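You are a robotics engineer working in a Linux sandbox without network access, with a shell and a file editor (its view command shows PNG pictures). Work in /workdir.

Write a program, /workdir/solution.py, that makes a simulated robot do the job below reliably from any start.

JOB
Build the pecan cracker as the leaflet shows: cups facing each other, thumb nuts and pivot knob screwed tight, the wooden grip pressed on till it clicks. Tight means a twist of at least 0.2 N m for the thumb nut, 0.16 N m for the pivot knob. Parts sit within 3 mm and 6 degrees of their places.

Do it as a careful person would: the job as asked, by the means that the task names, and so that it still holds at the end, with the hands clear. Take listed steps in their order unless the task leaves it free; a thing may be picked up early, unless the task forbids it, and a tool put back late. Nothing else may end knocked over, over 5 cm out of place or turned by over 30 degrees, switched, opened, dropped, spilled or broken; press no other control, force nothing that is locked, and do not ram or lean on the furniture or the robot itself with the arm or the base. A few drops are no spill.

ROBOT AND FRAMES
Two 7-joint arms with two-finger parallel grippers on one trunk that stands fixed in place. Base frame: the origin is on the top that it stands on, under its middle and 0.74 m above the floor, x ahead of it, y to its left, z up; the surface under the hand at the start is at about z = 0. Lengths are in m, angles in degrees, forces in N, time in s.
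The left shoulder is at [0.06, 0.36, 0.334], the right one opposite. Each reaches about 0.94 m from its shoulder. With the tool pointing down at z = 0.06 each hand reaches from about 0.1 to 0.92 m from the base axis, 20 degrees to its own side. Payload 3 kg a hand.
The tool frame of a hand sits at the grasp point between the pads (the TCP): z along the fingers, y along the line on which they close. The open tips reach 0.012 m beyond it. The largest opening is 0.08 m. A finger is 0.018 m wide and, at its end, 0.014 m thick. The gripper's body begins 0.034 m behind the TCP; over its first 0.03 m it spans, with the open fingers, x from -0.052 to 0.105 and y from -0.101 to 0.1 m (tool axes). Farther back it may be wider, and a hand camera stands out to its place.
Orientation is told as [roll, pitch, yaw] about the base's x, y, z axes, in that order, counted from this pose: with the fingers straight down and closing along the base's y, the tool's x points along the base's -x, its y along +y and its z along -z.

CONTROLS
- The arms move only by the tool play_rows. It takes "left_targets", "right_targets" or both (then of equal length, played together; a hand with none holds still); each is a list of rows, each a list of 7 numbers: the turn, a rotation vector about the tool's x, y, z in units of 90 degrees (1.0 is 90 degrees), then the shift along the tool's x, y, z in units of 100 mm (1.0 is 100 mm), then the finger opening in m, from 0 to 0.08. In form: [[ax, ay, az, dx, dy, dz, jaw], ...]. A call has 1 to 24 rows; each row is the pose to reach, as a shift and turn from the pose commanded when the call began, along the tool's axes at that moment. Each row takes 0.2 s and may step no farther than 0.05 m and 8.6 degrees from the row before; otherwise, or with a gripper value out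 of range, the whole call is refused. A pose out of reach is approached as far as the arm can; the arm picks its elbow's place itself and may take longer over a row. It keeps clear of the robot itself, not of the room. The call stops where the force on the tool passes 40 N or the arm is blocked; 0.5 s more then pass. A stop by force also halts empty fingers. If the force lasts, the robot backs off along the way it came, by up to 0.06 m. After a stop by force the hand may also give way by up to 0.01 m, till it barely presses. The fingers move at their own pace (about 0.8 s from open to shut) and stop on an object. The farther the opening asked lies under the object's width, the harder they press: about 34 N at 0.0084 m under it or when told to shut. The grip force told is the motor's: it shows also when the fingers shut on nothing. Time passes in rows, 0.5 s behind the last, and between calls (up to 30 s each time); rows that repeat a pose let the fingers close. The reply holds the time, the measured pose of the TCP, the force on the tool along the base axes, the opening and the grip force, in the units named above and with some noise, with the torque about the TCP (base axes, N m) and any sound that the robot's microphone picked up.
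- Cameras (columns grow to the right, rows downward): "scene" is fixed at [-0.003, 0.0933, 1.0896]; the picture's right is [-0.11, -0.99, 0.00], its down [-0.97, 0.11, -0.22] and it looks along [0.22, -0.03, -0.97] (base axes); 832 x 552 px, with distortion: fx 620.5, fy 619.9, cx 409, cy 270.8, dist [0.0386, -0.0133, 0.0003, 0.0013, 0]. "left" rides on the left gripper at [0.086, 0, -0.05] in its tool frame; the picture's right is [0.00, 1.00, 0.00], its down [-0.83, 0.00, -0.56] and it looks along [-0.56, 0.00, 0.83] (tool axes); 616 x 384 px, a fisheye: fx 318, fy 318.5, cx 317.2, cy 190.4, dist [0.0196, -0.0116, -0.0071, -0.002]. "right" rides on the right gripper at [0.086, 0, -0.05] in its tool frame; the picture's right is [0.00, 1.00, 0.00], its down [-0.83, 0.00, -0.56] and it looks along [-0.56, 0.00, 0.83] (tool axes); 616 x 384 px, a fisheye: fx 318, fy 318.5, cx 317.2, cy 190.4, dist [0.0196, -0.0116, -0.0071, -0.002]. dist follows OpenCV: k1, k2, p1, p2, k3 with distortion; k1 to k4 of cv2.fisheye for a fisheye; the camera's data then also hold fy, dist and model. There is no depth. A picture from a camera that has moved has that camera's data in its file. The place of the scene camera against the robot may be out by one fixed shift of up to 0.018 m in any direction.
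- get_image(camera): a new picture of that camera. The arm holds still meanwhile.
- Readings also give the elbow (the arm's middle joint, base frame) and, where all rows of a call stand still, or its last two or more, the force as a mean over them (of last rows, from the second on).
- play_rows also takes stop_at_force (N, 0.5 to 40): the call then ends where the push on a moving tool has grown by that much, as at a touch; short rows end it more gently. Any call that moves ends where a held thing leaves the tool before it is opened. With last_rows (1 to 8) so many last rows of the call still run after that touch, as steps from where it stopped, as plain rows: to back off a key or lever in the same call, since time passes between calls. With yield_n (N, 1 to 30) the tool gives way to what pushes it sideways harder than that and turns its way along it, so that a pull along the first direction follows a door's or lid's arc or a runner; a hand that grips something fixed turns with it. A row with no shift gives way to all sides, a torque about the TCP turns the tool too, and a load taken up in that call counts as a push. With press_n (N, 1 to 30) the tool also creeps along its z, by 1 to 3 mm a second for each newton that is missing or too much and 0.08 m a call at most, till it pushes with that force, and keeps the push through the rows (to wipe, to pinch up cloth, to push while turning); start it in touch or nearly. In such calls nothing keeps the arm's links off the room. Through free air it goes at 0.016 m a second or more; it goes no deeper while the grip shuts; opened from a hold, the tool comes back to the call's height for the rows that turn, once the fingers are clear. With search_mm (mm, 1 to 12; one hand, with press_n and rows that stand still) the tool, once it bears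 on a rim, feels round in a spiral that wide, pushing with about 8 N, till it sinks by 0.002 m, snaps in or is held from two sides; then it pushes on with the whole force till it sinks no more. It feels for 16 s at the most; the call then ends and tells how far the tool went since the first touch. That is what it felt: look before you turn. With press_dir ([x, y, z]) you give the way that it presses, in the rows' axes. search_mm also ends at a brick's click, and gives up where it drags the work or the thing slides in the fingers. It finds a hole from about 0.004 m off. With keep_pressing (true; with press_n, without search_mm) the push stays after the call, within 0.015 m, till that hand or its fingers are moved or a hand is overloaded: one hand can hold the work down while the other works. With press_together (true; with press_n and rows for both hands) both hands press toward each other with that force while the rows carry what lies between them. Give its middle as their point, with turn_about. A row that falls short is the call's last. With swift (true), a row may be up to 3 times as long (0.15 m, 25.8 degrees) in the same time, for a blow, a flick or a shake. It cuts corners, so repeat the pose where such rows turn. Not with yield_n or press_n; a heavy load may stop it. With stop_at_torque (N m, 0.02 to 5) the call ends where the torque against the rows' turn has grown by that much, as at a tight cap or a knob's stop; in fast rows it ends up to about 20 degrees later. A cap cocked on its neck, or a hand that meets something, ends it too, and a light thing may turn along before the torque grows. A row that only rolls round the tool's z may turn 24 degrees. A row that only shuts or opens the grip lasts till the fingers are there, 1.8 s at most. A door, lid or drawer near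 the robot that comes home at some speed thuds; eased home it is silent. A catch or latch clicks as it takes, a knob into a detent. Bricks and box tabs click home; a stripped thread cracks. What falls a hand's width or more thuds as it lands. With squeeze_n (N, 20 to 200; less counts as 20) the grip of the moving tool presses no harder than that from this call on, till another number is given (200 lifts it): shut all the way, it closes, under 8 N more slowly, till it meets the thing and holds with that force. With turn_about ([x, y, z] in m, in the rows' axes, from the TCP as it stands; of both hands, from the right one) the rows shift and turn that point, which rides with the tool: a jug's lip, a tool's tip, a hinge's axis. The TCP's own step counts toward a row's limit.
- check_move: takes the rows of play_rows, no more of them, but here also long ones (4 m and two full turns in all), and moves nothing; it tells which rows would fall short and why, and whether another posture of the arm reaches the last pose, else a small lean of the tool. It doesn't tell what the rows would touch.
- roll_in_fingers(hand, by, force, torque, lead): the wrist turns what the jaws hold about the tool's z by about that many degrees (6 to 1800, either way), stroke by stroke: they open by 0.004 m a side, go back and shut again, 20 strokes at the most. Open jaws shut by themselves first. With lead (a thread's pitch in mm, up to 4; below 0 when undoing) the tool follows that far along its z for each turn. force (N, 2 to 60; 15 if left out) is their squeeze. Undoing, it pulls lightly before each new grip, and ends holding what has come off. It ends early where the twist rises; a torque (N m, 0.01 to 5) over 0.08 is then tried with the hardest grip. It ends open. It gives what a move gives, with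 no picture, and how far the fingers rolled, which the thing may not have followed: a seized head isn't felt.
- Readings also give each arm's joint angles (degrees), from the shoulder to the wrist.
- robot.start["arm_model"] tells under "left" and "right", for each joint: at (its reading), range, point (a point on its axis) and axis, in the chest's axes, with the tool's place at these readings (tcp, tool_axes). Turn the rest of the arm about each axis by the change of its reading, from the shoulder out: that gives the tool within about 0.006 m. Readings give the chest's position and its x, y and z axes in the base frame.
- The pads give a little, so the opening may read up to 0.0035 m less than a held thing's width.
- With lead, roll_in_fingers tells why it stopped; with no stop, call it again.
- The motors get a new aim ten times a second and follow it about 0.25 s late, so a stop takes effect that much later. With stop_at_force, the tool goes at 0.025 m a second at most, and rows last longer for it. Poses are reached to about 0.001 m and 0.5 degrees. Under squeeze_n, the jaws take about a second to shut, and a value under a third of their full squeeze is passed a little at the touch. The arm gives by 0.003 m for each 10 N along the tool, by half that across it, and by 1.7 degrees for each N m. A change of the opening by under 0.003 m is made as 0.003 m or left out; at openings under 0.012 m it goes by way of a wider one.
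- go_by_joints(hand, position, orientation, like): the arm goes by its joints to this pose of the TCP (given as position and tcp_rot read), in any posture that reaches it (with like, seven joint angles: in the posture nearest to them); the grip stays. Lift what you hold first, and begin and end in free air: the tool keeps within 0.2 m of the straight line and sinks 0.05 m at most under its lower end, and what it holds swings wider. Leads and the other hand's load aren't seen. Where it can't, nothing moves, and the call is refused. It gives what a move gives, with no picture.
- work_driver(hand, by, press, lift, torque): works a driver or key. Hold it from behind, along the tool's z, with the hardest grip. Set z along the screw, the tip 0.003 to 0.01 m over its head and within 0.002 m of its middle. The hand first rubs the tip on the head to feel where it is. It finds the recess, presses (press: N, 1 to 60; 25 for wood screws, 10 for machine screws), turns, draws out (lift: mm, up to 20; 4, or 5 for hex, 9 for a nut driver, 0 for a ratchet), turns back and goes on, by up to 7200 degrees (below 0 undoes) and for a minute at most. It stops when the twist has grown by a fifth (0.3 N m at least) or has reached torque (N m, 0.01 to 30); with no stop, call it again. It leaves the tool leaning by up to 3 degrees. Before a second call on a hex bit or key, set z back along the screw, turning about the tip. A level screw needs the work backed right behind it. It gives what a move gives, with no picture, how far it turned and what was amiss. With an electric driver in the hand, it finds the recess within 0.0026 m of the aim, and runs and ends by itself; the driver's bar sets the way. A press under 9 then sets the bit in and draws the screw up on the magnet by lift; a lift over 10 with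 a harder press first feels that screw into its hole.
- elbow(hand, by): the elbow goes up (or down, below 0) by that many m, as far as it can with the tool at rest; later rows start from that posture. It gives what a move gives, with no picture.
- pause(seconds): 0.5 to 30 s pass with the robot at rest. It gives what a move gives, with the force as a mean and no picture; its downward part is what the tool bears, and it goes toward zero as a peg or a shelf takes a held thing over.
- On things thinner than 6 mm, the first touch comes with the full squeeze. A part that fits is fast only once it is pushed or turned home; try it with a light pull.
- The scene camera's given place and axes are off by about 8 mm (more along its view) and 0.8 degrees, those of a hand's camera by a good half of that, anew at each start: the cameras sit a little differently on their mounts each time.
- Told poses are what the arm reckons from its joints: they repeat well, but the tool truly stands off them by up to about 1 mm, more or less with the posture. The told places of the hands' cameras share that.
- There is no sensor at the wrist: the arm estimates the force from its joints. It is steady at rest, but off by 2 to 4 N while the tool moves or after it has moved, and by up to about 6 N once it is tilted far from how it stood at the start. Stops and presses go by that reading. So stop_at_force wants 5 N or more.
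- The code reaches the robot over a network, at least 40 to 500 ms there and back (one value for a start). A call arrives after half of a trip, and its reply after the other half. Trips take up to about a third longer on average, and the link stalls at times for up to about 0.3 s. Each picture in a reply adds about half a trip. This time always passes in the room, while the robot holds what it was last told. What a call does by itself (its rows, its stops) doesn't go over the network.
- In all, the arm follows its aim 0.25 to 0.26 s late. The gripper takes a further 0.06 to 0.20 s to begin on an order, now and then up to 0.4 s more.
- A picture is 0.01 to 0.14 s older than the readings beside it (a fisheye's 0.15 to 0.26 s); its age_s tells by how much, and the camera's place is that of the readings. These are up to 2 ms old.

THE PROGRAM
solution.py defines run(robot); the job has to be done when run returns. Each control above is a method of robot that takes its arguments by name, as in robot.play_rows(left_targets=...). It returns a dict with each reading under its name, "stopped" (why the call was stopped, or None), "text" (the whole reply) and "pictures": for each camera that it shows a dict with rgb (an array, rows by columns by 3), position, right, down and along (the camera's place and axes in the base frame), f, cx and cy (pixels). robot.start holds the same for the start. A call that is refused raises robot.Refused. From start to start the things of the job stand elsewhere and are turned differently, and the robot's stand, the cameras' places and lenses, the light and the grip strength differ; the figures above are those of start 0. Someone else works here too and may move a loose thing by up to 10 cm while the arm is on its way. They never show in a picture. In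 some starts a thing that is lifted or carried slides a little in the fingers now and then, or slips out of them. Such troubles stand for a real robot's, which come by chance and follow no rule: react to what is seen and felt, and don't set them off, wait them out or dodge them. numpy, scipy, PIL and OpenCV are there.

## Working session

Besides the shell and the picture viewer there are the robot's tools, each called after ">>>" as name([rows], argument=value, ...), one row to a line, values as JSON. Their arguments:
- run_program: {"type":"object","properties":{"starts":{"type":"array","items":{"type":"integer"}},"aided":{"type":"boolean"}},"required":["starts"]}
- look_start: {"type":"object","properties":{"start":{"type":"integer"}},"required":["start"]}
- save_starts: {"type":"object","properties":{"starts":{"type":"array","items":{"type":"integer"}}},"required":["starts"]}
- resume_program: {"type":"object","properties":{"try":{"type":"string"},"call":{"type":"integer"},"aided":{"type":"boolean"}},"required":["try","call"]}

Start 0 reads:
time_s: 0.0
left_position: [0.5812, 0.3429, 0.2707]
left_tcp_rot: [0.0, 0.0, 0.0]
left_contact_force: [0.0, 0.0, 0.0]
left_wrist_torque: [0.0, 0.0, 0.0]
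left_width: 0.08
left_finger_force: 0.0
left_joint angles: [2.3, -0.3, -0.4, 128.5, 0.0, 51.8, 1.9]
left_elbow: [0.1409, 0.357, 0.65]
right_position: [0.5227, -0.1923, 0.3112]
right_tcp_rot: [-0.1, 0.1, 0.1]
right_contact_force: [0.0, 0.0, 0.0]
right_wrist_torque: [0.0, 0.0, 0.0]
right_width: 0.08
right_finger_force: 0.1
right_joint angles: [14.4, -8.1, 5.3, 131.1, 0.8, 57.1, 19.2]
right_elbow: [0.094, -0.343, 0.6582]
chest position: [-0.0001, -0.0001, 0.334]
chest axes: [[1.0, 0.0004, 0.0], [-0.0004, 1.0, 0.0], [0.0, 0.0, 1.0]]
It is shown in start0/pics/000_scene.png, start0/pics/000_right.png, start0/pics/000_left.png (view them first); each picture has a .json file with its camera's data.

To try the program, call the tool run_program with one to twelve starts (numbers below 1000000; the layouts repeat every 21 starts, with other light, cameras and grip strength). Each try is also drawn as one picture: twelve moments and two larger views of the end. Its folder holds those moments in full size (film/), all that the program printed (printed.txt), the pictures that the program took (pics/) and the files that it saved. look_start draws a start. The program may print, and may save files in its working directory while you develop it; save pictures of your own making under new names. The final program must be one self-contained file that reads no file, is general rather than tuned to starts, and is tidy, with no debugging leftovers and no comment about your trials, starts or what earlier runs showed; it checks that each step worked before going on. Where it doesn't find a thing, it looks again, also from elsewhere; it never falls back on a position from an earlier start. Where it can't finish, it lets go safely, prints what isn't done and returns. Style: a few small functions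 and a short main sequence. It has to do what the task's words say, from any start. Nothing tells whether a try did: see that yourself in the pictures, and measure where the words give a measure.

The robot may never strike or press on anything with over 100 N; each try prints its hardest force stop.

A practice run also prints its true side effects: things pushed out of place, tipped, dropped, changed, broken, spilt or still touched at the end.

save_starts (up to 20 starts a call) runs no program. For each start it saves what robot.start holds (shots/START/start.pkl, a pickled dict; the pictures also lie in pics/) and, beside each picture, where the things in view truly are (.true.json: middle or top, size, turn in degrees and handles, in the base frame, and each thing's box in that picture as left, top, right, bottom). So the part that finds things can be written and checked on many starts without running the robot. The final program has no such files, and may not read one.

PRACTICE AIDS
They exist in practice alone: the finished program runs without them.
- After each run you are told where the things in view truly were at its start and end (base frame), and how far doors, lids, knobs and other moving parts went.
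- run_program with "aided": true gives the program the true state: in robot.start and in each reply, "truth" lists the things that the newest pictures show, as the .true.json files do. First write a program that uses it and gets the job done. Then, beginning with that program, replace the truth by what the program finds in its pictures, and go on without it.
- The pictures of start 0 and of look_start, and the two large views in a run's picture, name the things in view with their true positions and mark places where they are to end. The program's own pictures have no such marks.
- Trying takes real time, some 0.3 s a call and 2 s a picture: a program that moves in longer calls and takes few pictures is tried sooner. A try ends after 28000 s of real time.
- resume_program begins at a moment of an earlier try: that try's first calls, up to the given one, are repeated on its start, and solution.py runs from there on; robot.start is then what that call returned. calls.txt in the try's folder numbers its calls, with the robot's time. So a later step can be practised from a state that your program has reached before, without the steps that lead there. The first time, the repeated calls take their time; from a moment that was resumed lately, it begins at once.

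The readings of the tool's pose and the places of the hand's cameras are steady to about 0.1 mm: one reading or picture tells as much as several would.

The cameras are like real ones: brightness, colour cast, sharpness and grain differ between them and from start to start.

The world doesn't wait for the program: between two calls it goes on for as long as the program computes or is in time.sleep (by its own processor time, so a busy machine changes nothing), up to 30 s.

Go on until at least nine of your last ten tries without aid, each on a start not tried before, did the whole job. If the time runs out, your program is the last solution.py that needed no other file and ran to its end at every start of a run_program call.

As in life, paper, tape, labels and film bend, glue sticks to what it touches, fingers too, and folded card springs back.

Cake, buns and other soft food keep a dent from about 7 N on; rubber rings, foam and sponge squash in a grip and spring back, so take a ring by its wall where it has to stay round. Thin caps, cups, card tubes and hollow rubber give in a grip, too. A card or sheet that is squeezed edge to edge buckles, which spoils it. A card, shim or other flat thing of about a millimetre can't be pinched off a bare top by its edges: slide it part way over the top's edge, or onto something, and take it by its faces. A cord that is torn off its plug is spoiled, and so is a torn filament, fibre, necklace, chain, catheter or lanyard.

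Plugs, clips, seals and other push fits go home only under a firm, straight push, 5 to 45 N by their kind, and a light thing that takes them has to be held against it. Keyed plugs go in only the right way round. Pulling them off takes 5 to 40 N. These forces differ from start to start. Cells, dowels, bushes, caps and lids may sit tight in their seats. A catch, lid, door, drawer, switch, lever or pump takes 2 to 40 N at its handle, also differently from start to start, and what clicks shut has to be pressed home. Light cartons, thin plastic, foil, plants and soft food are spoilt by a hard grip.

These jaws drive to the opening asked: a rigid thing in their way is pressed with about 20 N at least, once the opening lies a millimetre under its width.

```bash
cd /workdir; ls -laR . | head -50; cat start0/pics/*.json; nproc; free -g; python3 -V
```

```text
.:
total 16
drwxr-xr-x  4 agent agent 4096 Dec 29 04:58 .
drwxr-xr-x 22 root  root  4096 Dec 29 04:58 ..
drwxr-xr-x  2 agent agent 4096 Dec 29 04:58 pics
drwxr-xr-x  3 agent agent 4096 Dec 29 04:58 start0

./pics:
total 8
drwxr-xr-x 2 agent agent 4096 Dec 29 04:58 .
drwxr-xr-x 4 agent agent 4096 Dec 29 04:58 ..

./start0:
total 12
drwxr-xr-x 3 agent agent 4096 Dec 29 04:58 .
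drwxr-xr-x 4 agent agent 4096 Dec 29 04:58 ..
drwxr-xr-x 2 agent agent 4096 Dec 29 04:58 pics

./start0/pics:
total 1196
drwxr-xr-x 2 agent agent   4096 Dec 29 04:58 .
drwxr-xr-x 3 agent agent   4096 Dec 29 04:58 ..
-rw-r--r-- 1 agent agent    272 Jan  1  1970 000_left.json
-rw-r--r-- 1 agent agent 273768 Jan  1  1970 000_left.png
-rw-r--r-- 1 agent agent    274 Jan  1  1970 000_right.json
-rw-r--r-- 1 agent agent 380734 Jan  1  1970 000_right.png
-rw-r--r-- 1 agent agent    277 Jan  1  1970 000_scene.json
-rw-r--r-- 1 agent agent 548545 Jan  1  1970 000_scene.png
{"position": [0.4947, 0.3431, 0.3212], "right": [-0.0005, 1.0, 0.0004], "down": [0.8288, 0.0002, 0.5594], "along": [0.5594, 0.0006, -0.8288], "f": 318.0, "cx": 317.2, "cy": 190.4, "fy": 318.5, "dist": [0.0196, -0.0116, -0.0071, -0.002], "model": "fisheye", "age_s": 0.178}{"position": [0.4363, -0.1926, 0.3619], "right": [-0.0022, 1.0, -0.0021], "down": [0.8291, 0.003, 0.5592], "along": [0.5592, -0.0004, -0.8291], "f": 318.0, "cx": 317.2, "cy": 190.4, "fy": 318.5, "dist": [0.0196, -0.0116, -0.0071, -0.002], "model": "fisheye", "age_s": 0.237}{"position": [-0.003, 0.0933, 1.0896], "right": [-0.1124, -0.9937, 0.0], "down": [-0.9685, 0.1096, -0.2236], "along": [0.2222, -0.0251, -0.9747], "f": 620.5, "cx": 409.0, "cy": 270.8, "fy": 619.9, "dist": [0.0386, -0.0133, 0.0003, 0.0013, 0], "model": "radial", "age_s": 0.117}2
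               total        used        free      shared  buff/cache   available
Mem:               3           0           3           0           0           3
Swap:              0           0           0
Python 3.13.15
```

View /workdir/start0/pics/000_scene.png

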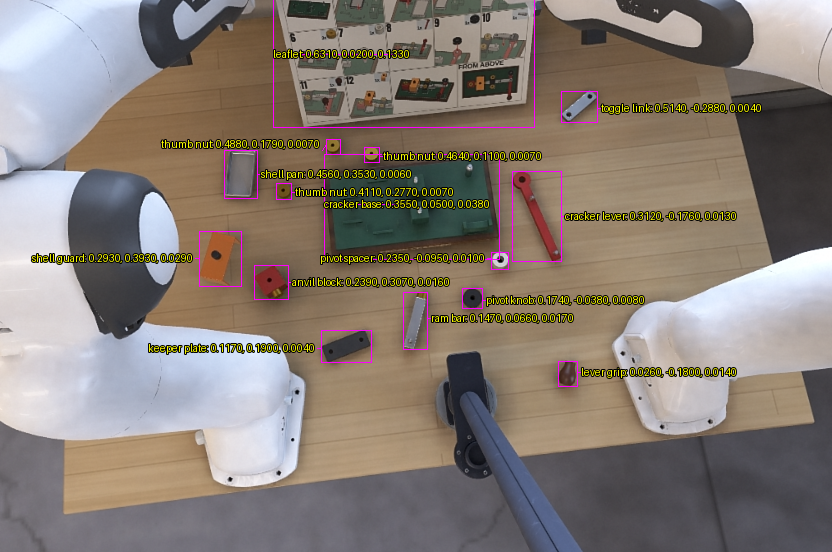

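View /workdir/start0/pics/000_right.png

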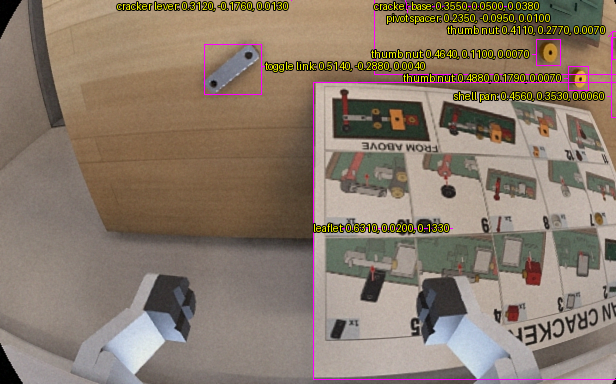

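View /workdir/start0/pics/000_left.png

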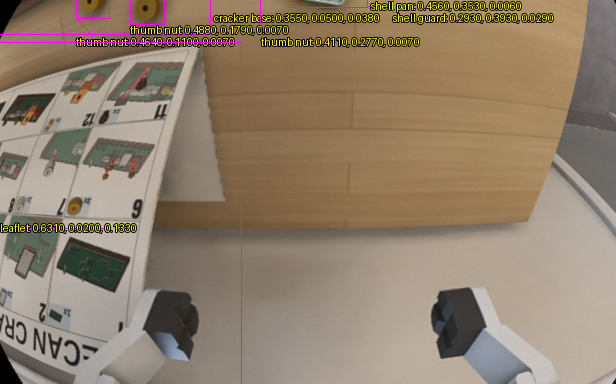

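>>> save_starts(starts=[0,1,2,3,4,5,6,7,8,9,10,11,12,13,14,15,16,17,18,19])

```text
shots/0: start.pkl, pics/000_scene.true.json, pics/000_right.true.json, pics/000_left.true.json
shots/1: start.pkl, pics/000_scene.true.json, pics/000_right.true.json, pics/000_left.true.json
shots/2: start.pkl, pics/000_scene.true.json, pics/000_right.true.json, pics/000_left.true.json
shots/3: start.pkl, pics/000_scene.true.json, pics/000_right.true.json, pics/000_left.true.json
shots/4: start.pkl, pics/000_scene.true.json, pics/000_right.true.json, pics/000_left.true.json
shots/5: start.pkl, pics/000_scene.true.json, pics/000_right.true.json, pics/000_left.true.json
shots/6: start.pkl, pics/000_scene.true.json, pics/000_right.true.json, pics/000_left.true.json
shots/7: start.pkl, pics/000_scene.true.json, pics/000_right.true.json, pics/000_left.true.json
shots/8: start.pkl, pics/000_scene.true.json, pics/000_right.true.json, pics/000_left.true.json
shots/9: start.pkl, pics/000_scene.true.json, pics/000_right.true.json, pics/000_left.true.json
shots/10: start.pkl, pics/000_scene.true.json, pics/000_right.true.json, pics/000_left.true.json
shots/11: start.pkl, pics/000_scene.true.json, pics/000_right.true.json, pics/000_left.true.json
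shots/12: start.pkl, pics/000_scene.true.json, pics/000_right.true.json, pics/000_left.true.json
shots/13: start.pkl, pics/000_scene.true.json, pics/000_right.true.json, pics/000_left.true.json
shots/14: start.pkl, pics/000_scene.true.json, pics/000_right.true.json, pics/000_left.true.json
shots/15: start.pkl, pics/000_scene.true.json, pics/000_right.true.json, pics/000_left.true.json
shots/16: start.pkl, pics/000_scene.true.json, pics/000_right.true.json, pics/000_left.true.json
shots/17: start.pkl, pics/000_scene.true.json, pics/000_right.true.json, pics/000_left.true.json
shots/18: start.pkl, pics/000_scene.true.json, pics/000_right.true.json, pics/000_left.true.json
shots/19: start.pkl, pics/000_scene.true.json, pics/000_right.true.json, pics/000_left.true.json
```

>>> look_start(start=1)

```text
time_s: 0.0
left_position: [0.3453, 0.4513, 0.3389]
left_tcp_rot: [0.1, -0.2, -0.2]
left_contact_force: [0.0, 0.0, 0.0]
left_wrist_torque: [0.0, 0.0, 0.0]
left_width: 0.0799
left_finger_force: 0.1
left_joint angles: [-15.4, -47.4, -2.1, 158.8, -1.7, 68.5, -16.4]
left_elbow: [-0.111, 0.3159, 0.609]
right_position: [0.5578, -0.0183, 0.3493]
right_tcp_rot: [0.0, 0.1, 0.0]
right_contact_force: [0.0, 0.0, 0.0]
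right_wrist_torque: [0.0, 0.0, 0.0]
right_width: 0.0799
right_finger_force: 0.0
right_joint angles: [29.8, 9.0, 5.0, 104.4, -0.8, 66.7, 35.0]
right_elbow: [0.17, -0.289, 0.633]
chest position: [-0.0, -0.0, 0.334]
chest axes: [[1.0, 0.0, 0.0], [0.0, 1.0, 0.0], [0.0, 0.0, 1.0]]
pictures: runs/002_start1/pics/000_scene.png, runs/002_start1/pics/000_right.png, runs/002_start1/pics/000_left.png
```

```bash
cd /workdir; ls -R shots/0; cat shots/0/pics/000_scene.true.json; python3 -c "
import pickle
d=pickle.load(open('shots/0/start.pkl','rb'))
for k,v in d.items():
    if k=='pictures':
        for c,p in v.items(): print(c,{a:(b if a!='rgb' else b.shape) for a,b in p.items()})
    else: print(k,v)
"; pip list 2>/dev/null
```

```text
shots/0:
pics
start.pkl

shots/0/pics:
000_left.json
000_left.png
000_left.true.json
000_right.json
000_right.png
000_right.true.json
000_scene.json
000_scene.png
000_scene.true.json
{"time_s": 0.0, "things": [{"name": "cracker base", "centre": [0.355, 0.05, 0.038], "size": [0.3, 0.16, 0.076], "yaw": -90.0, "tilt": 0, "foot_top_z": [0.0, 0.076], "box": [324, 154, 499, 259]}, {"name": "shell pan", "centre": [0.456, 0.353, 0.006], "size": [0.05, 0.09, 0.011], "yaw": -99.0, "tilt": 0, "foot_top_z": [0.0, 0.011], "box": [224, 150, 257, 198]}, {"name": "anvil block", "centre": [0.239, 0.307, 0.016], "size": [0.05, 0.04, 0.032], "yaw": -154.0, "tilt": 0, "foot_top_z": [0.0, 0.032], "box": [254, 265, 288, 299]}, {"name": "ram bar", "centre": [0.147, 0.066, 0.017], "size": [0.099, 0.018, 0.034], "yaw": 159.0, "tilt": 0, "foot_top_z": [0.0, 0.034], "box": [403, 292, 427, 349]}, {"name": "keeper plate", "centre": [0.117, 0.19, 0.004], "size": [0.03, 0.08, 0.008], "yaw": 15.0, "tilt": 0, "foot_top_z": [0.0, 0.008], "box": [321, 330, 371, 362]}, {"name": "pivot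 spacer", "centre": [0.235, -0.095, 0.01], "size": [0.028, 0.028, 0.02], "yaw": -140.0, "tilt": 0, "foot_top_z": [0.0, 0.02], "box": [491, 252, 508, 269]}, {"name": "cracker lever", "centre": [0.312, -0.176, 0.013], "size": [0.032, 0.176, 0.026], "yaw": -76.0, "tilt": 0, "foot_top_z": [0.0, 0.026], "box": [512, 171, 561, 261]}, {"name": "toggle link", "centre": [0.514, -0.288, 0.004], "size": [0.075, 0.02, 0.008], "yaw": 125.0, "tilt": 0, "foot_top_z": [0.0, 0.008], "box": [561, 91, 597, 122]}, {"name": "shell guard", "centre": [0.293, 0.393, 0.029], "size": [0.041, 0.081, 0.057], "yaw": -109.0, "tilt": 0, "foot_top_z": [0.0, 0.057], "box": [199, 231, 241, 286]}, {"name": "thumb nut", "centre": [0.488, 0.179, 0.007], "size": [0.026, 0.026, 0.014], "yaw": 45.0, "tilt": 0, "foot_top_z": [0.0, 0.014], "box": [326, 139, 340, 154]}, {"name": "thumb nut", "centre": [0.464, 0.11, 0.007], "size": [0.026, 0.026, 0.014], "yaw": 91.0, "tilt": 0, "foot_top_z": [0.0, 0.014], "box": [364, 147, 379, 162]}, {"name": "thumb nut", "centre": [0.411, 0.277, 0.007], "size": [0.026, 0.026, 0.014], "yaw": -102.0, "tilt": 0, "foot_top_z": [0.0, 0.014], "box": [276, 183, 291, 199]}, {"name": "pivot knob", "centre": [0.174, -0.038, 0.008], "size": [0.034, 0.034, 0.015], "yaw": 146.0, "tilt": 0, "foot_top_z": [0.0, 0.015], "box": [462, 288, 482, 308]}, {"name": "lever grip", "centre": [0.026, -0.18, 0.014], "size": [0.028, 0.028, 0.039], "yaw": -23.0, "tilt": 90, "foot_top_z": [0.0, 0.028], "box": [558, 361, 577, 386]}, {"name": "leaflet", "centre": [0.631, 0.02, 0.133], "size": [0.42, 0.193, 0.265], "yaw": -90.0, "tilt": 0, "foot_top_z": [0.0, 0.265], "box": [273, -13, 534, 127]}]}stopped None
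text time_s: 0.0
left_position: [0.5812, 0.3429, 0.2707]
left_tcp_rot: [0.0, 0.0, 0.0]
left_contact_force: [0.0, 0.0, 0.0]
left_wrist_torque: [0.0, 0.0, 0.0]
left_width: 0.08
left_finger_force: 0.0
left_joint angles: [2.3, -0.3, -0.4, 128.5, 0.0, 51.8, 1.9]
left_elbow: [0.1409, 0.357, 0.65]
right_position: [0.5227, -0.1923, 0.3112]
right_tcp_rot: [-0.1, 0.1, 0.1]
right_contact_force: [0.0, 0.0, 0.0]
right_wrist_torque: [0.0, 0.0, 0.0]
right_width: 0.08
right_finger_force: 0.1
right_joint angles: [14.4, -8.1, 5.3, 131.1, 0.8, 57.1, 19.2]
right_elbow: [0.094, -0.343, 0.6582]
chest position: [-0.0001, -0.0001, 0.334]
chest axes: [[1.0, 0.0004, 0.0], [-0.0004, 1.0, 0.0], [0.0, 0.0, 1.0]]
time_s 0.0
left_position [0.5812, 0.3429, 0.2707]
left_tcp_rot [0.0, 0.0, 0.0]
left_contact_force [0.0, 0.0, 0.0]
left_wrist_torque [0.0, 0.0, 0.0]
left_width 0.08
left_finger_force 0.0
left_joint angles [2.3, -0.3, -0.4, 128.5, 0.0, 51.8, 1.9]
left_elbow [0.1409, 0.357, 0.65]
right_position [0.5227, -0.1923, 0.3112]
right_tcp_rot [-0.1, 0.1, 0.1]
right_contact_force [0.0, 0.0, 0.0]
right_wrist_torque [0.0, 0.0, 0.0]
right_width 0.08
right_finger_force 0.1
right_joint angles [14.4, -8.1, 5.3, 131.1, 0.8, 57.1, 19.2]
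right_elbow [0.094, -0.343, 0.6582]
chest position [-0.0001, -0.0001, 0.334]
chest axes [[1.0, 0.0004, 0.0], [-0.0004, 1.0, 0.0], [0.0, 0.0, 1.0]]
scene {'position': array([-0.003 ,  0.0933,  1.0896]), 'right': array([-0.1124, -0.9937,  0.    ]), 'down': array([-0.9685,  0.1096, -0.2236]), 'along': array([ 0.2222, -0.0251, -0.9747]), 'f': 620.5, 'cx': 409.0, 'cy': 270.8, 'fy': 619.9, 'dist': array([ 0.0386, -0.0133,  0.0003,  0.0013,  0.    ]), 'model': 'radial', 'age_s': 0.117, 'rgb': (552, 832, 3)}
right {'position': array([ 0.4363, -0.1926,  0.3619]), 'right': array([-0.0022,  1.    , -0.0021]), 'down': array([0.8291, 0.003 , 0.5592]), 'along': array([ 5.592e-01, -4.000e-04, -8.291e-01]), 'f': 318.0, 'cx': 317.2, 'cy': 190.4, 'fy': 318.5, 'dist': array([ 0.0196, -0.0116, -0.0071, -0.002 ]), 'model': 'fisheye', 'age_s': 0.237, 'rgb': (384, 616, 3)}
left {'position': array([0.4947, 0.3431, 0.3212]), 'right': array([-5.e-04,  1.e+00,  4.e-04]), 'down': array([8.288e-01, 2.000e-04, 5.594e-01]), 'along': array([ 5.594e-01,  6.000e-04, -8.288e-01]), 'f': 318.0, 'cx': 317.2, 'cy': 190.4, 'fy': 318.5, 'dist': array([ 0.0196, -0.0116, -0.0071, -0.002 ]), 'model': 'fisheye', 'age_s': 0.178, 'rgb': (384, 616, 3)}
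arm_model {'left': {'at': [2.32, -0.27, -0.4, 128.48, -0.03, 51.82, 1.94], 'range': [[-164.0, 164.0], [-99.0, 99.0], [-164.0, 164.0], [6.0, 174.0], [-164.0, 164.0], [-33.0, 179.0], [-209.0, 119.0]], 'point': [[0.06, 0.36, 0.0], [0.06, 0.36, 0.0], [0.0585, 0.3601, 0.316], [0.141, 0.3573, 0.3164], [0.4935, 0.3455, 0.1437], [0.4935, 0.3455, 0.1437], [0.5814, 0.3425, 0.0367]], 'axis': [[0.0, 0.0, -1.0], [0.0406, 0.9992, 0.0], [0.0047, -0.0002, -1.0], [0.0335, 0.9994, 0.0], [-0.7853, 0.0264, 0.6185], [0.0339, 0.9994, 0.0004], [0.0004, -0.0004, 1.0]], 'slides': [False, False, False, False, False, False, False], 'tcp': [0.5814, 0.3426, -0.0633], 'tool_axes': [[-1.0, 0.0, 0.0004], [0.0, 1.0, 0.0004], [-0.0004, 0.0004, -1.0]]}, 'right': {'at': [14.43, -8.07, 5.34, 131.06, 0.81, 57.06, 19.18], 'range': [[-164.0, 164.0], [-99.0, 99.0], [-164.0, 164.0], [6.0, 174.0], [-164.0, 164.0], [-33.0, 179.0], [-209.0, 119.0]], 'point': [[0.06, -0.36, 0.0], [0.06, -0.36, 0.0], [0.0171, -0.371, 0.3129], [0.0939, -0.3434, 0.3244], [0.4399, -0.2213, 0.1843], [0.4399, -0.2213, 0.1843], [0.5229, -0.1924, 0.0772]], 'axis': [[0.0, 0.0, 1.0], [-0.2491, 0.9685, 0.0], [-0.1359, -0.035, 0.9901], [-0.3373, 0.9413, -0.0131], [0.7917, 0.2761, -0.545], [-0.33, 0.944, -0.0012], [-0.001, -0.0016, -1.0]], 'slides': [False, False, False, False, False, False, False], 'tcp': [0.5228, -0.1926, -0.0228], 'tool_axes': [[-1.0, -0.0015, 0.001], [-0.0015, 1.0, -0.0016], [-0.001, -0.0016, -1.0]]}}
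```

View /workdir/runs/002_start1/pics/000_scene.png

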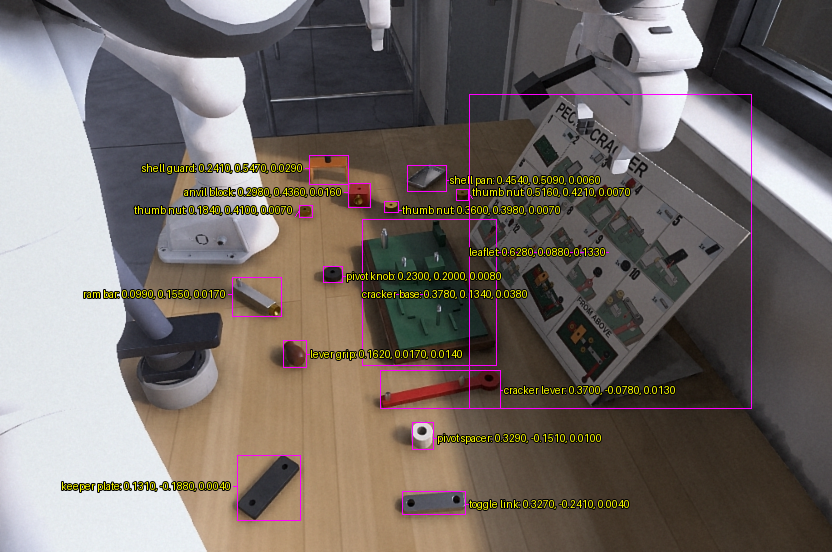

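>>> save_starts(starts=[20])

```text
shots/20: start.pkl, pics/000_scene.true.json, pics/000_right.true.json, pics/000_left.true.json
```

```bash
cd /workdir; mkdir -p tmp; python3 -c "
import pickle,numpy as np,cv2,json
ims=[]
for s in range(21):
    d=pickle.load(open(f'shots/{s}/start.pkl','rb'))
    p=d['pictures']['scene']
    print(s,p['rgb'].shape,p['position'],p['along'],p['f'],d['left_position'],d['right_position'],d['chest position'],d['arm_model']['left']['point'][0],d['arm_model']['right']['point'][0], d['pictures']['left']['f'],d['pictures']['left']['rgb'].shape)
    im=cv2.resize(p['rgb'][:,:,::-1],(666,442),interpolation=cv2.INTER_AREA).copy()
    cv2.putText(im,str(s),(5,25),0,1,(0,255,255),2)
    ims.append(im)
ims+= [ims[0]*0]*3
for k in range(2):
    cv2.imwrite(f'tmp/m{k}.jpg',np.vstack([np.hstack(ims[k*12+r*3:k*12+r*3+3]) for r in range(4 if k==0 else 3)]))
"; python3 -c "
import importlib
for m in 'numpy scipy cv2 PIL mujoco torch sklearn matplotlib skimage numba'.split():
    try: print(m, importlib.import_module(m).__version__)
    except Exception as e: print(m,'no')
"; which gcc g++ cc
```

```text
0 (552, 832, 3) [-0.003   0.0933  1.0896] [ 0.2222 -0.0251 -0.9747] 620.5 [0.5812, 0.3429, 0.2707] [0.5227, -0.1923, 0.3112] [-0.0001, -0.0001, 0.334] [0.06, 0.36, 0.0] [0.06, -0.36, 0.0] 318.0 (384, 616, 3)
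1 (552, 832, 3) [ 0.247  -0.6029  0.669 ] [ 0.1104  0.7548 -0.6466] 565.5 [0.3453, 0.4513, 0.3389] [0.5578, -0.0183, 0.3493] [-0.0, -0.0, 0.334] [0.06, 0.36, 0.0] [0.06, -0.36, 0.0] 318.0 (384, 616, 3)
2 (552, 832, 3) [-0.0686  0.0245  1.1145] [ 0.2822 -0.0414 -0.9585] 501.2 [0.5564, 0.1222, 0.2549] [0.5912, -0.3505, 0.2861] [-0.0001, 0.0, 0.3341] [0.06, 0.36, 0.0] [0.06, -0.36, 0.0] 318.0 (384, 616, 3)
3 (552, 832, 3) [ 0.088  -0.1234  1.1012] [ 0.1006  0.1136 -0.9884] 621.8 [0.6488, 0.0015, 0.2708] [0.4726, -0.4776, 0.2903] [0.0, -0.0001, 0.334] [0.06, 0.36, 0.0] [0.06, -0.36, 0.0] 318.0 (384, 616, 3)
4 (552, 832, 3) [-0.06    0.3192  0.9269] [ 0.3707 -0.3842 -0.8455] 507.6 [0.4763, -0.0943, 0.3458] [0.3834, -0.5103, 0.3152] [0.0001, -0.0001, 0.3339] [0.06, 0.36, 0.0] [0.06, -0.36, 0.0] 318.0 (384, 616, 3)
5 (552, 832, 3) [ 9.1400e-02 -6.0000e-04  1.0718e+00] [ 0.1956  0.0617 -0.9787] 645.8 [0.6084, 0.3107, 0.264] [0.5154, -0.202, 0.3299] [0.0001, -0.0, 0.3342] [0.06, 0.36, 0.0] [0.06, -0.36, 0.0] 318.0 (384, 616, 3)
6 (552, 832, 3) [ 0.0112 -0.0181  1.0508] [ 0.1781 -0.0044 -0.984 ] 527.7 [0.5835, 0.1421, 0.3429] [0.6382, -0.2833, 0.2612] [-0.0002, -0.0001, 0.3341] [0.06, 0.36, 0.0] [0.06, -0.36, 0.0] 318.0 (384, 616, 3)
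7 (552, 832, 3) [ 0.0599 -0.0533  1.064 ] [ 0.2092  0.0478 -0.9767] 742.8 [0.4876, 0.2001, 0.3493] [0.5974, -0.2794, 0.2985] [-0.0001, -0.0, 0.334] [0.06, 0.36, 0.0] [0.06, -0.36, 0.0] 318.0 (384, 616, 3)
8 (552, 832, 3) [ 0.0066 -0.0469  1.057 ] [ 0.2345 -0.0609 -0.9702] 521.1 [0.5705, -0.0199, 0.2725] [0.4044, -0.4739, 0.3095] [0.0001, 0.0001, 0.3339] [0.06, 0.36, 0.0] [0.06, -0.36, 0.0] 318.0 (384, 616, 3)
9 (552, 832, 3) [-0.0145  0.1549  1.0205] [ 0.23   -0.129  -0.9646] 464.3 [0.5784, 0.2002, 0.3266] [0.4855, -0.3022, 0.2707] [-0.0001, 0.0, 0.3339] [0.06, 0.36, 0.0] [0.06, -0.36, 0.0] 318.0 (384, 616, 3)
10 (552, 832, 3) [ 0.0752 -0.235   1.0998] [ 0.1168  0.3091 -0.9438] 742.8 [0.5199, 0.2001, 0.3193] [0.5829, -0.3087, 0.3185] [-0.0, -0.0001, 0.3342] [0.06, 0.36, 0.0] [0.06, -0.36, 0.0] 318.0 (384, 616, 3)
11 (552, 832, 3) [0.0588 0.1377 1.0398] [ 0.1501 -0.0855 -0.985 ] 481.0 [0.5106, 0.3156, 0.2743] [0.6022, -0.1349, 0.3499] [-0.0001, 0.0002, 0.3339] [0.06, 0.36, 0.0] [0.06, -0.36, 0.0] 318.0 (384, 616, 3)
12 (552, 832, 3) [0.0087 0.0273 1.0496] [ 0.1978 -0.012  -0.9802] 549.7 [0.5075, 0.2945, 0.3461] [0.4967, -0.1844, 0.3313] [0.0001, 0.0, 0.3339] [0.06, 0.36, 0.0] [0.06, -0.36, 0.0] 318.0 (384, 616, 3)
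13 (552, 832, 3) [-0.0148 -0.0387  1.0378] [ 0.3167  0.0142 -0.9484] 561.0 [0.5633, 0.151, 0.3144] [0.6064, -0.341, 0.3182] [0.0001, 0.0, 0.334] [0.06, 0.36, 0.0] [0.06, -0.36, 0.0] 318.0 (384, 616, 3)
14 (552, 832, 3) [-0.3423 -1.0052  0.8378] [ 0.5263  0.6312 -0.5697] 742.8 [0.5582, -0.0437, 0.3508] [0.4052, -0.5425, 0.2664] [-0.0001, 0.0001, 0.3339] [0.06, 0.36, 0.0] [0.06, -0.36, 0.0] 318.0 (384, 616, 3)
15 (552, 832, 3) [0.0177 0.1272 1.0644] [ 0.2478 -0.05   -0.9675] 741.8 [0.6387, 0.2698, 0.3376] [0.482, -0.2846, 0.2803] [-0.0, 0.0001, 0.3341] [0.06, 0.36, 0.0] [0.06, -0.36, 0.0] 318.0 (384, 616, 3)
16 (552, 832, 3) [0.0014 0.0105 1.0169] [ 0.3039  0.1613 -0.939 ] 649.0 [0.4456, 0.4177, 0.3273] [0.5152, 0.0489, 0.256] [-0.0001, 0.0001, 0.334] [0.06, 0.36, 0.0] [0.06, -0.36, 0.0] 318.0 (384, 616, 3)
17 (552, 832, 3) [0.1234 0.7029 0.7528] [ 0.1102 -0.6646 -0.739 ] 602.7 [0.5171, -0.0036, 0.2499] [0.4408, -0.5259, 0.3139] [-0.0001, 0.0, 0.3339] [0.06, 0.36, 0.0] [0.06, -0.36, 0.0] 318.0 (384, 616, 3)
18 (552, 832, 3) [-0.208  -0.325   0.7907] [ 0.4767  0.514  -0.7131] 628.9 [0.4829, 0.3834, 0.307] [0.6042, -0.1281, 0.3407] [-0.0, -0.0001, 0.334] [0.06, 0.36, 0.0] [0.06, -0.36, 0.0] 318.0 (384, 616, 3)
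19 (552, 832, 3) [-0.1909  0.3216  0.7119] [ 0.6039 -0.4922 -0.6269] 742.8 [0.6172, -0.0506, 0.3145] [0.3931, -0.5043, 0.3131] [0.0001, -0.0, 0.3341] [0.06, 0.36, 0.0] [0.06, -0.36, 0.0] 318.0 (384, 616, 3)
20 (552, 832, 3) [0.1136 0.8005 0.6387] [ 0.3013 -0.7248 -0.6196] 576.6 [0.5711, 0.2895, 0.3007] [0.574, -0.2114, 0.2622] [-0.0001, -0.0001, 0.334] [0.06, 0.36, 0.0] [0.06, -0.36, 0.0] 318.0 (384, 616, 3)
numpy 2.3.5
scipy 1.16.1
cv2 4.12.0
PIL 12.3.0
mujoco 3.10.0
torch no
sklearn no
matplotlib no
skimage no
numba nowhich: no gcc in (/usr/local/sbin:/usr/local/bin:/usr/sbin:/usr/bin:/sbin:/bin)
which: no g++ in (/usr/local/sbin:/usr/local/bin:/usr/sbin:/usr/bin:/sbin:/bin)
which: no cc in (/usr/local/sbin:/usr/local/bin:/usr/sbin:/usr/bin:/sbin:/bin)
```

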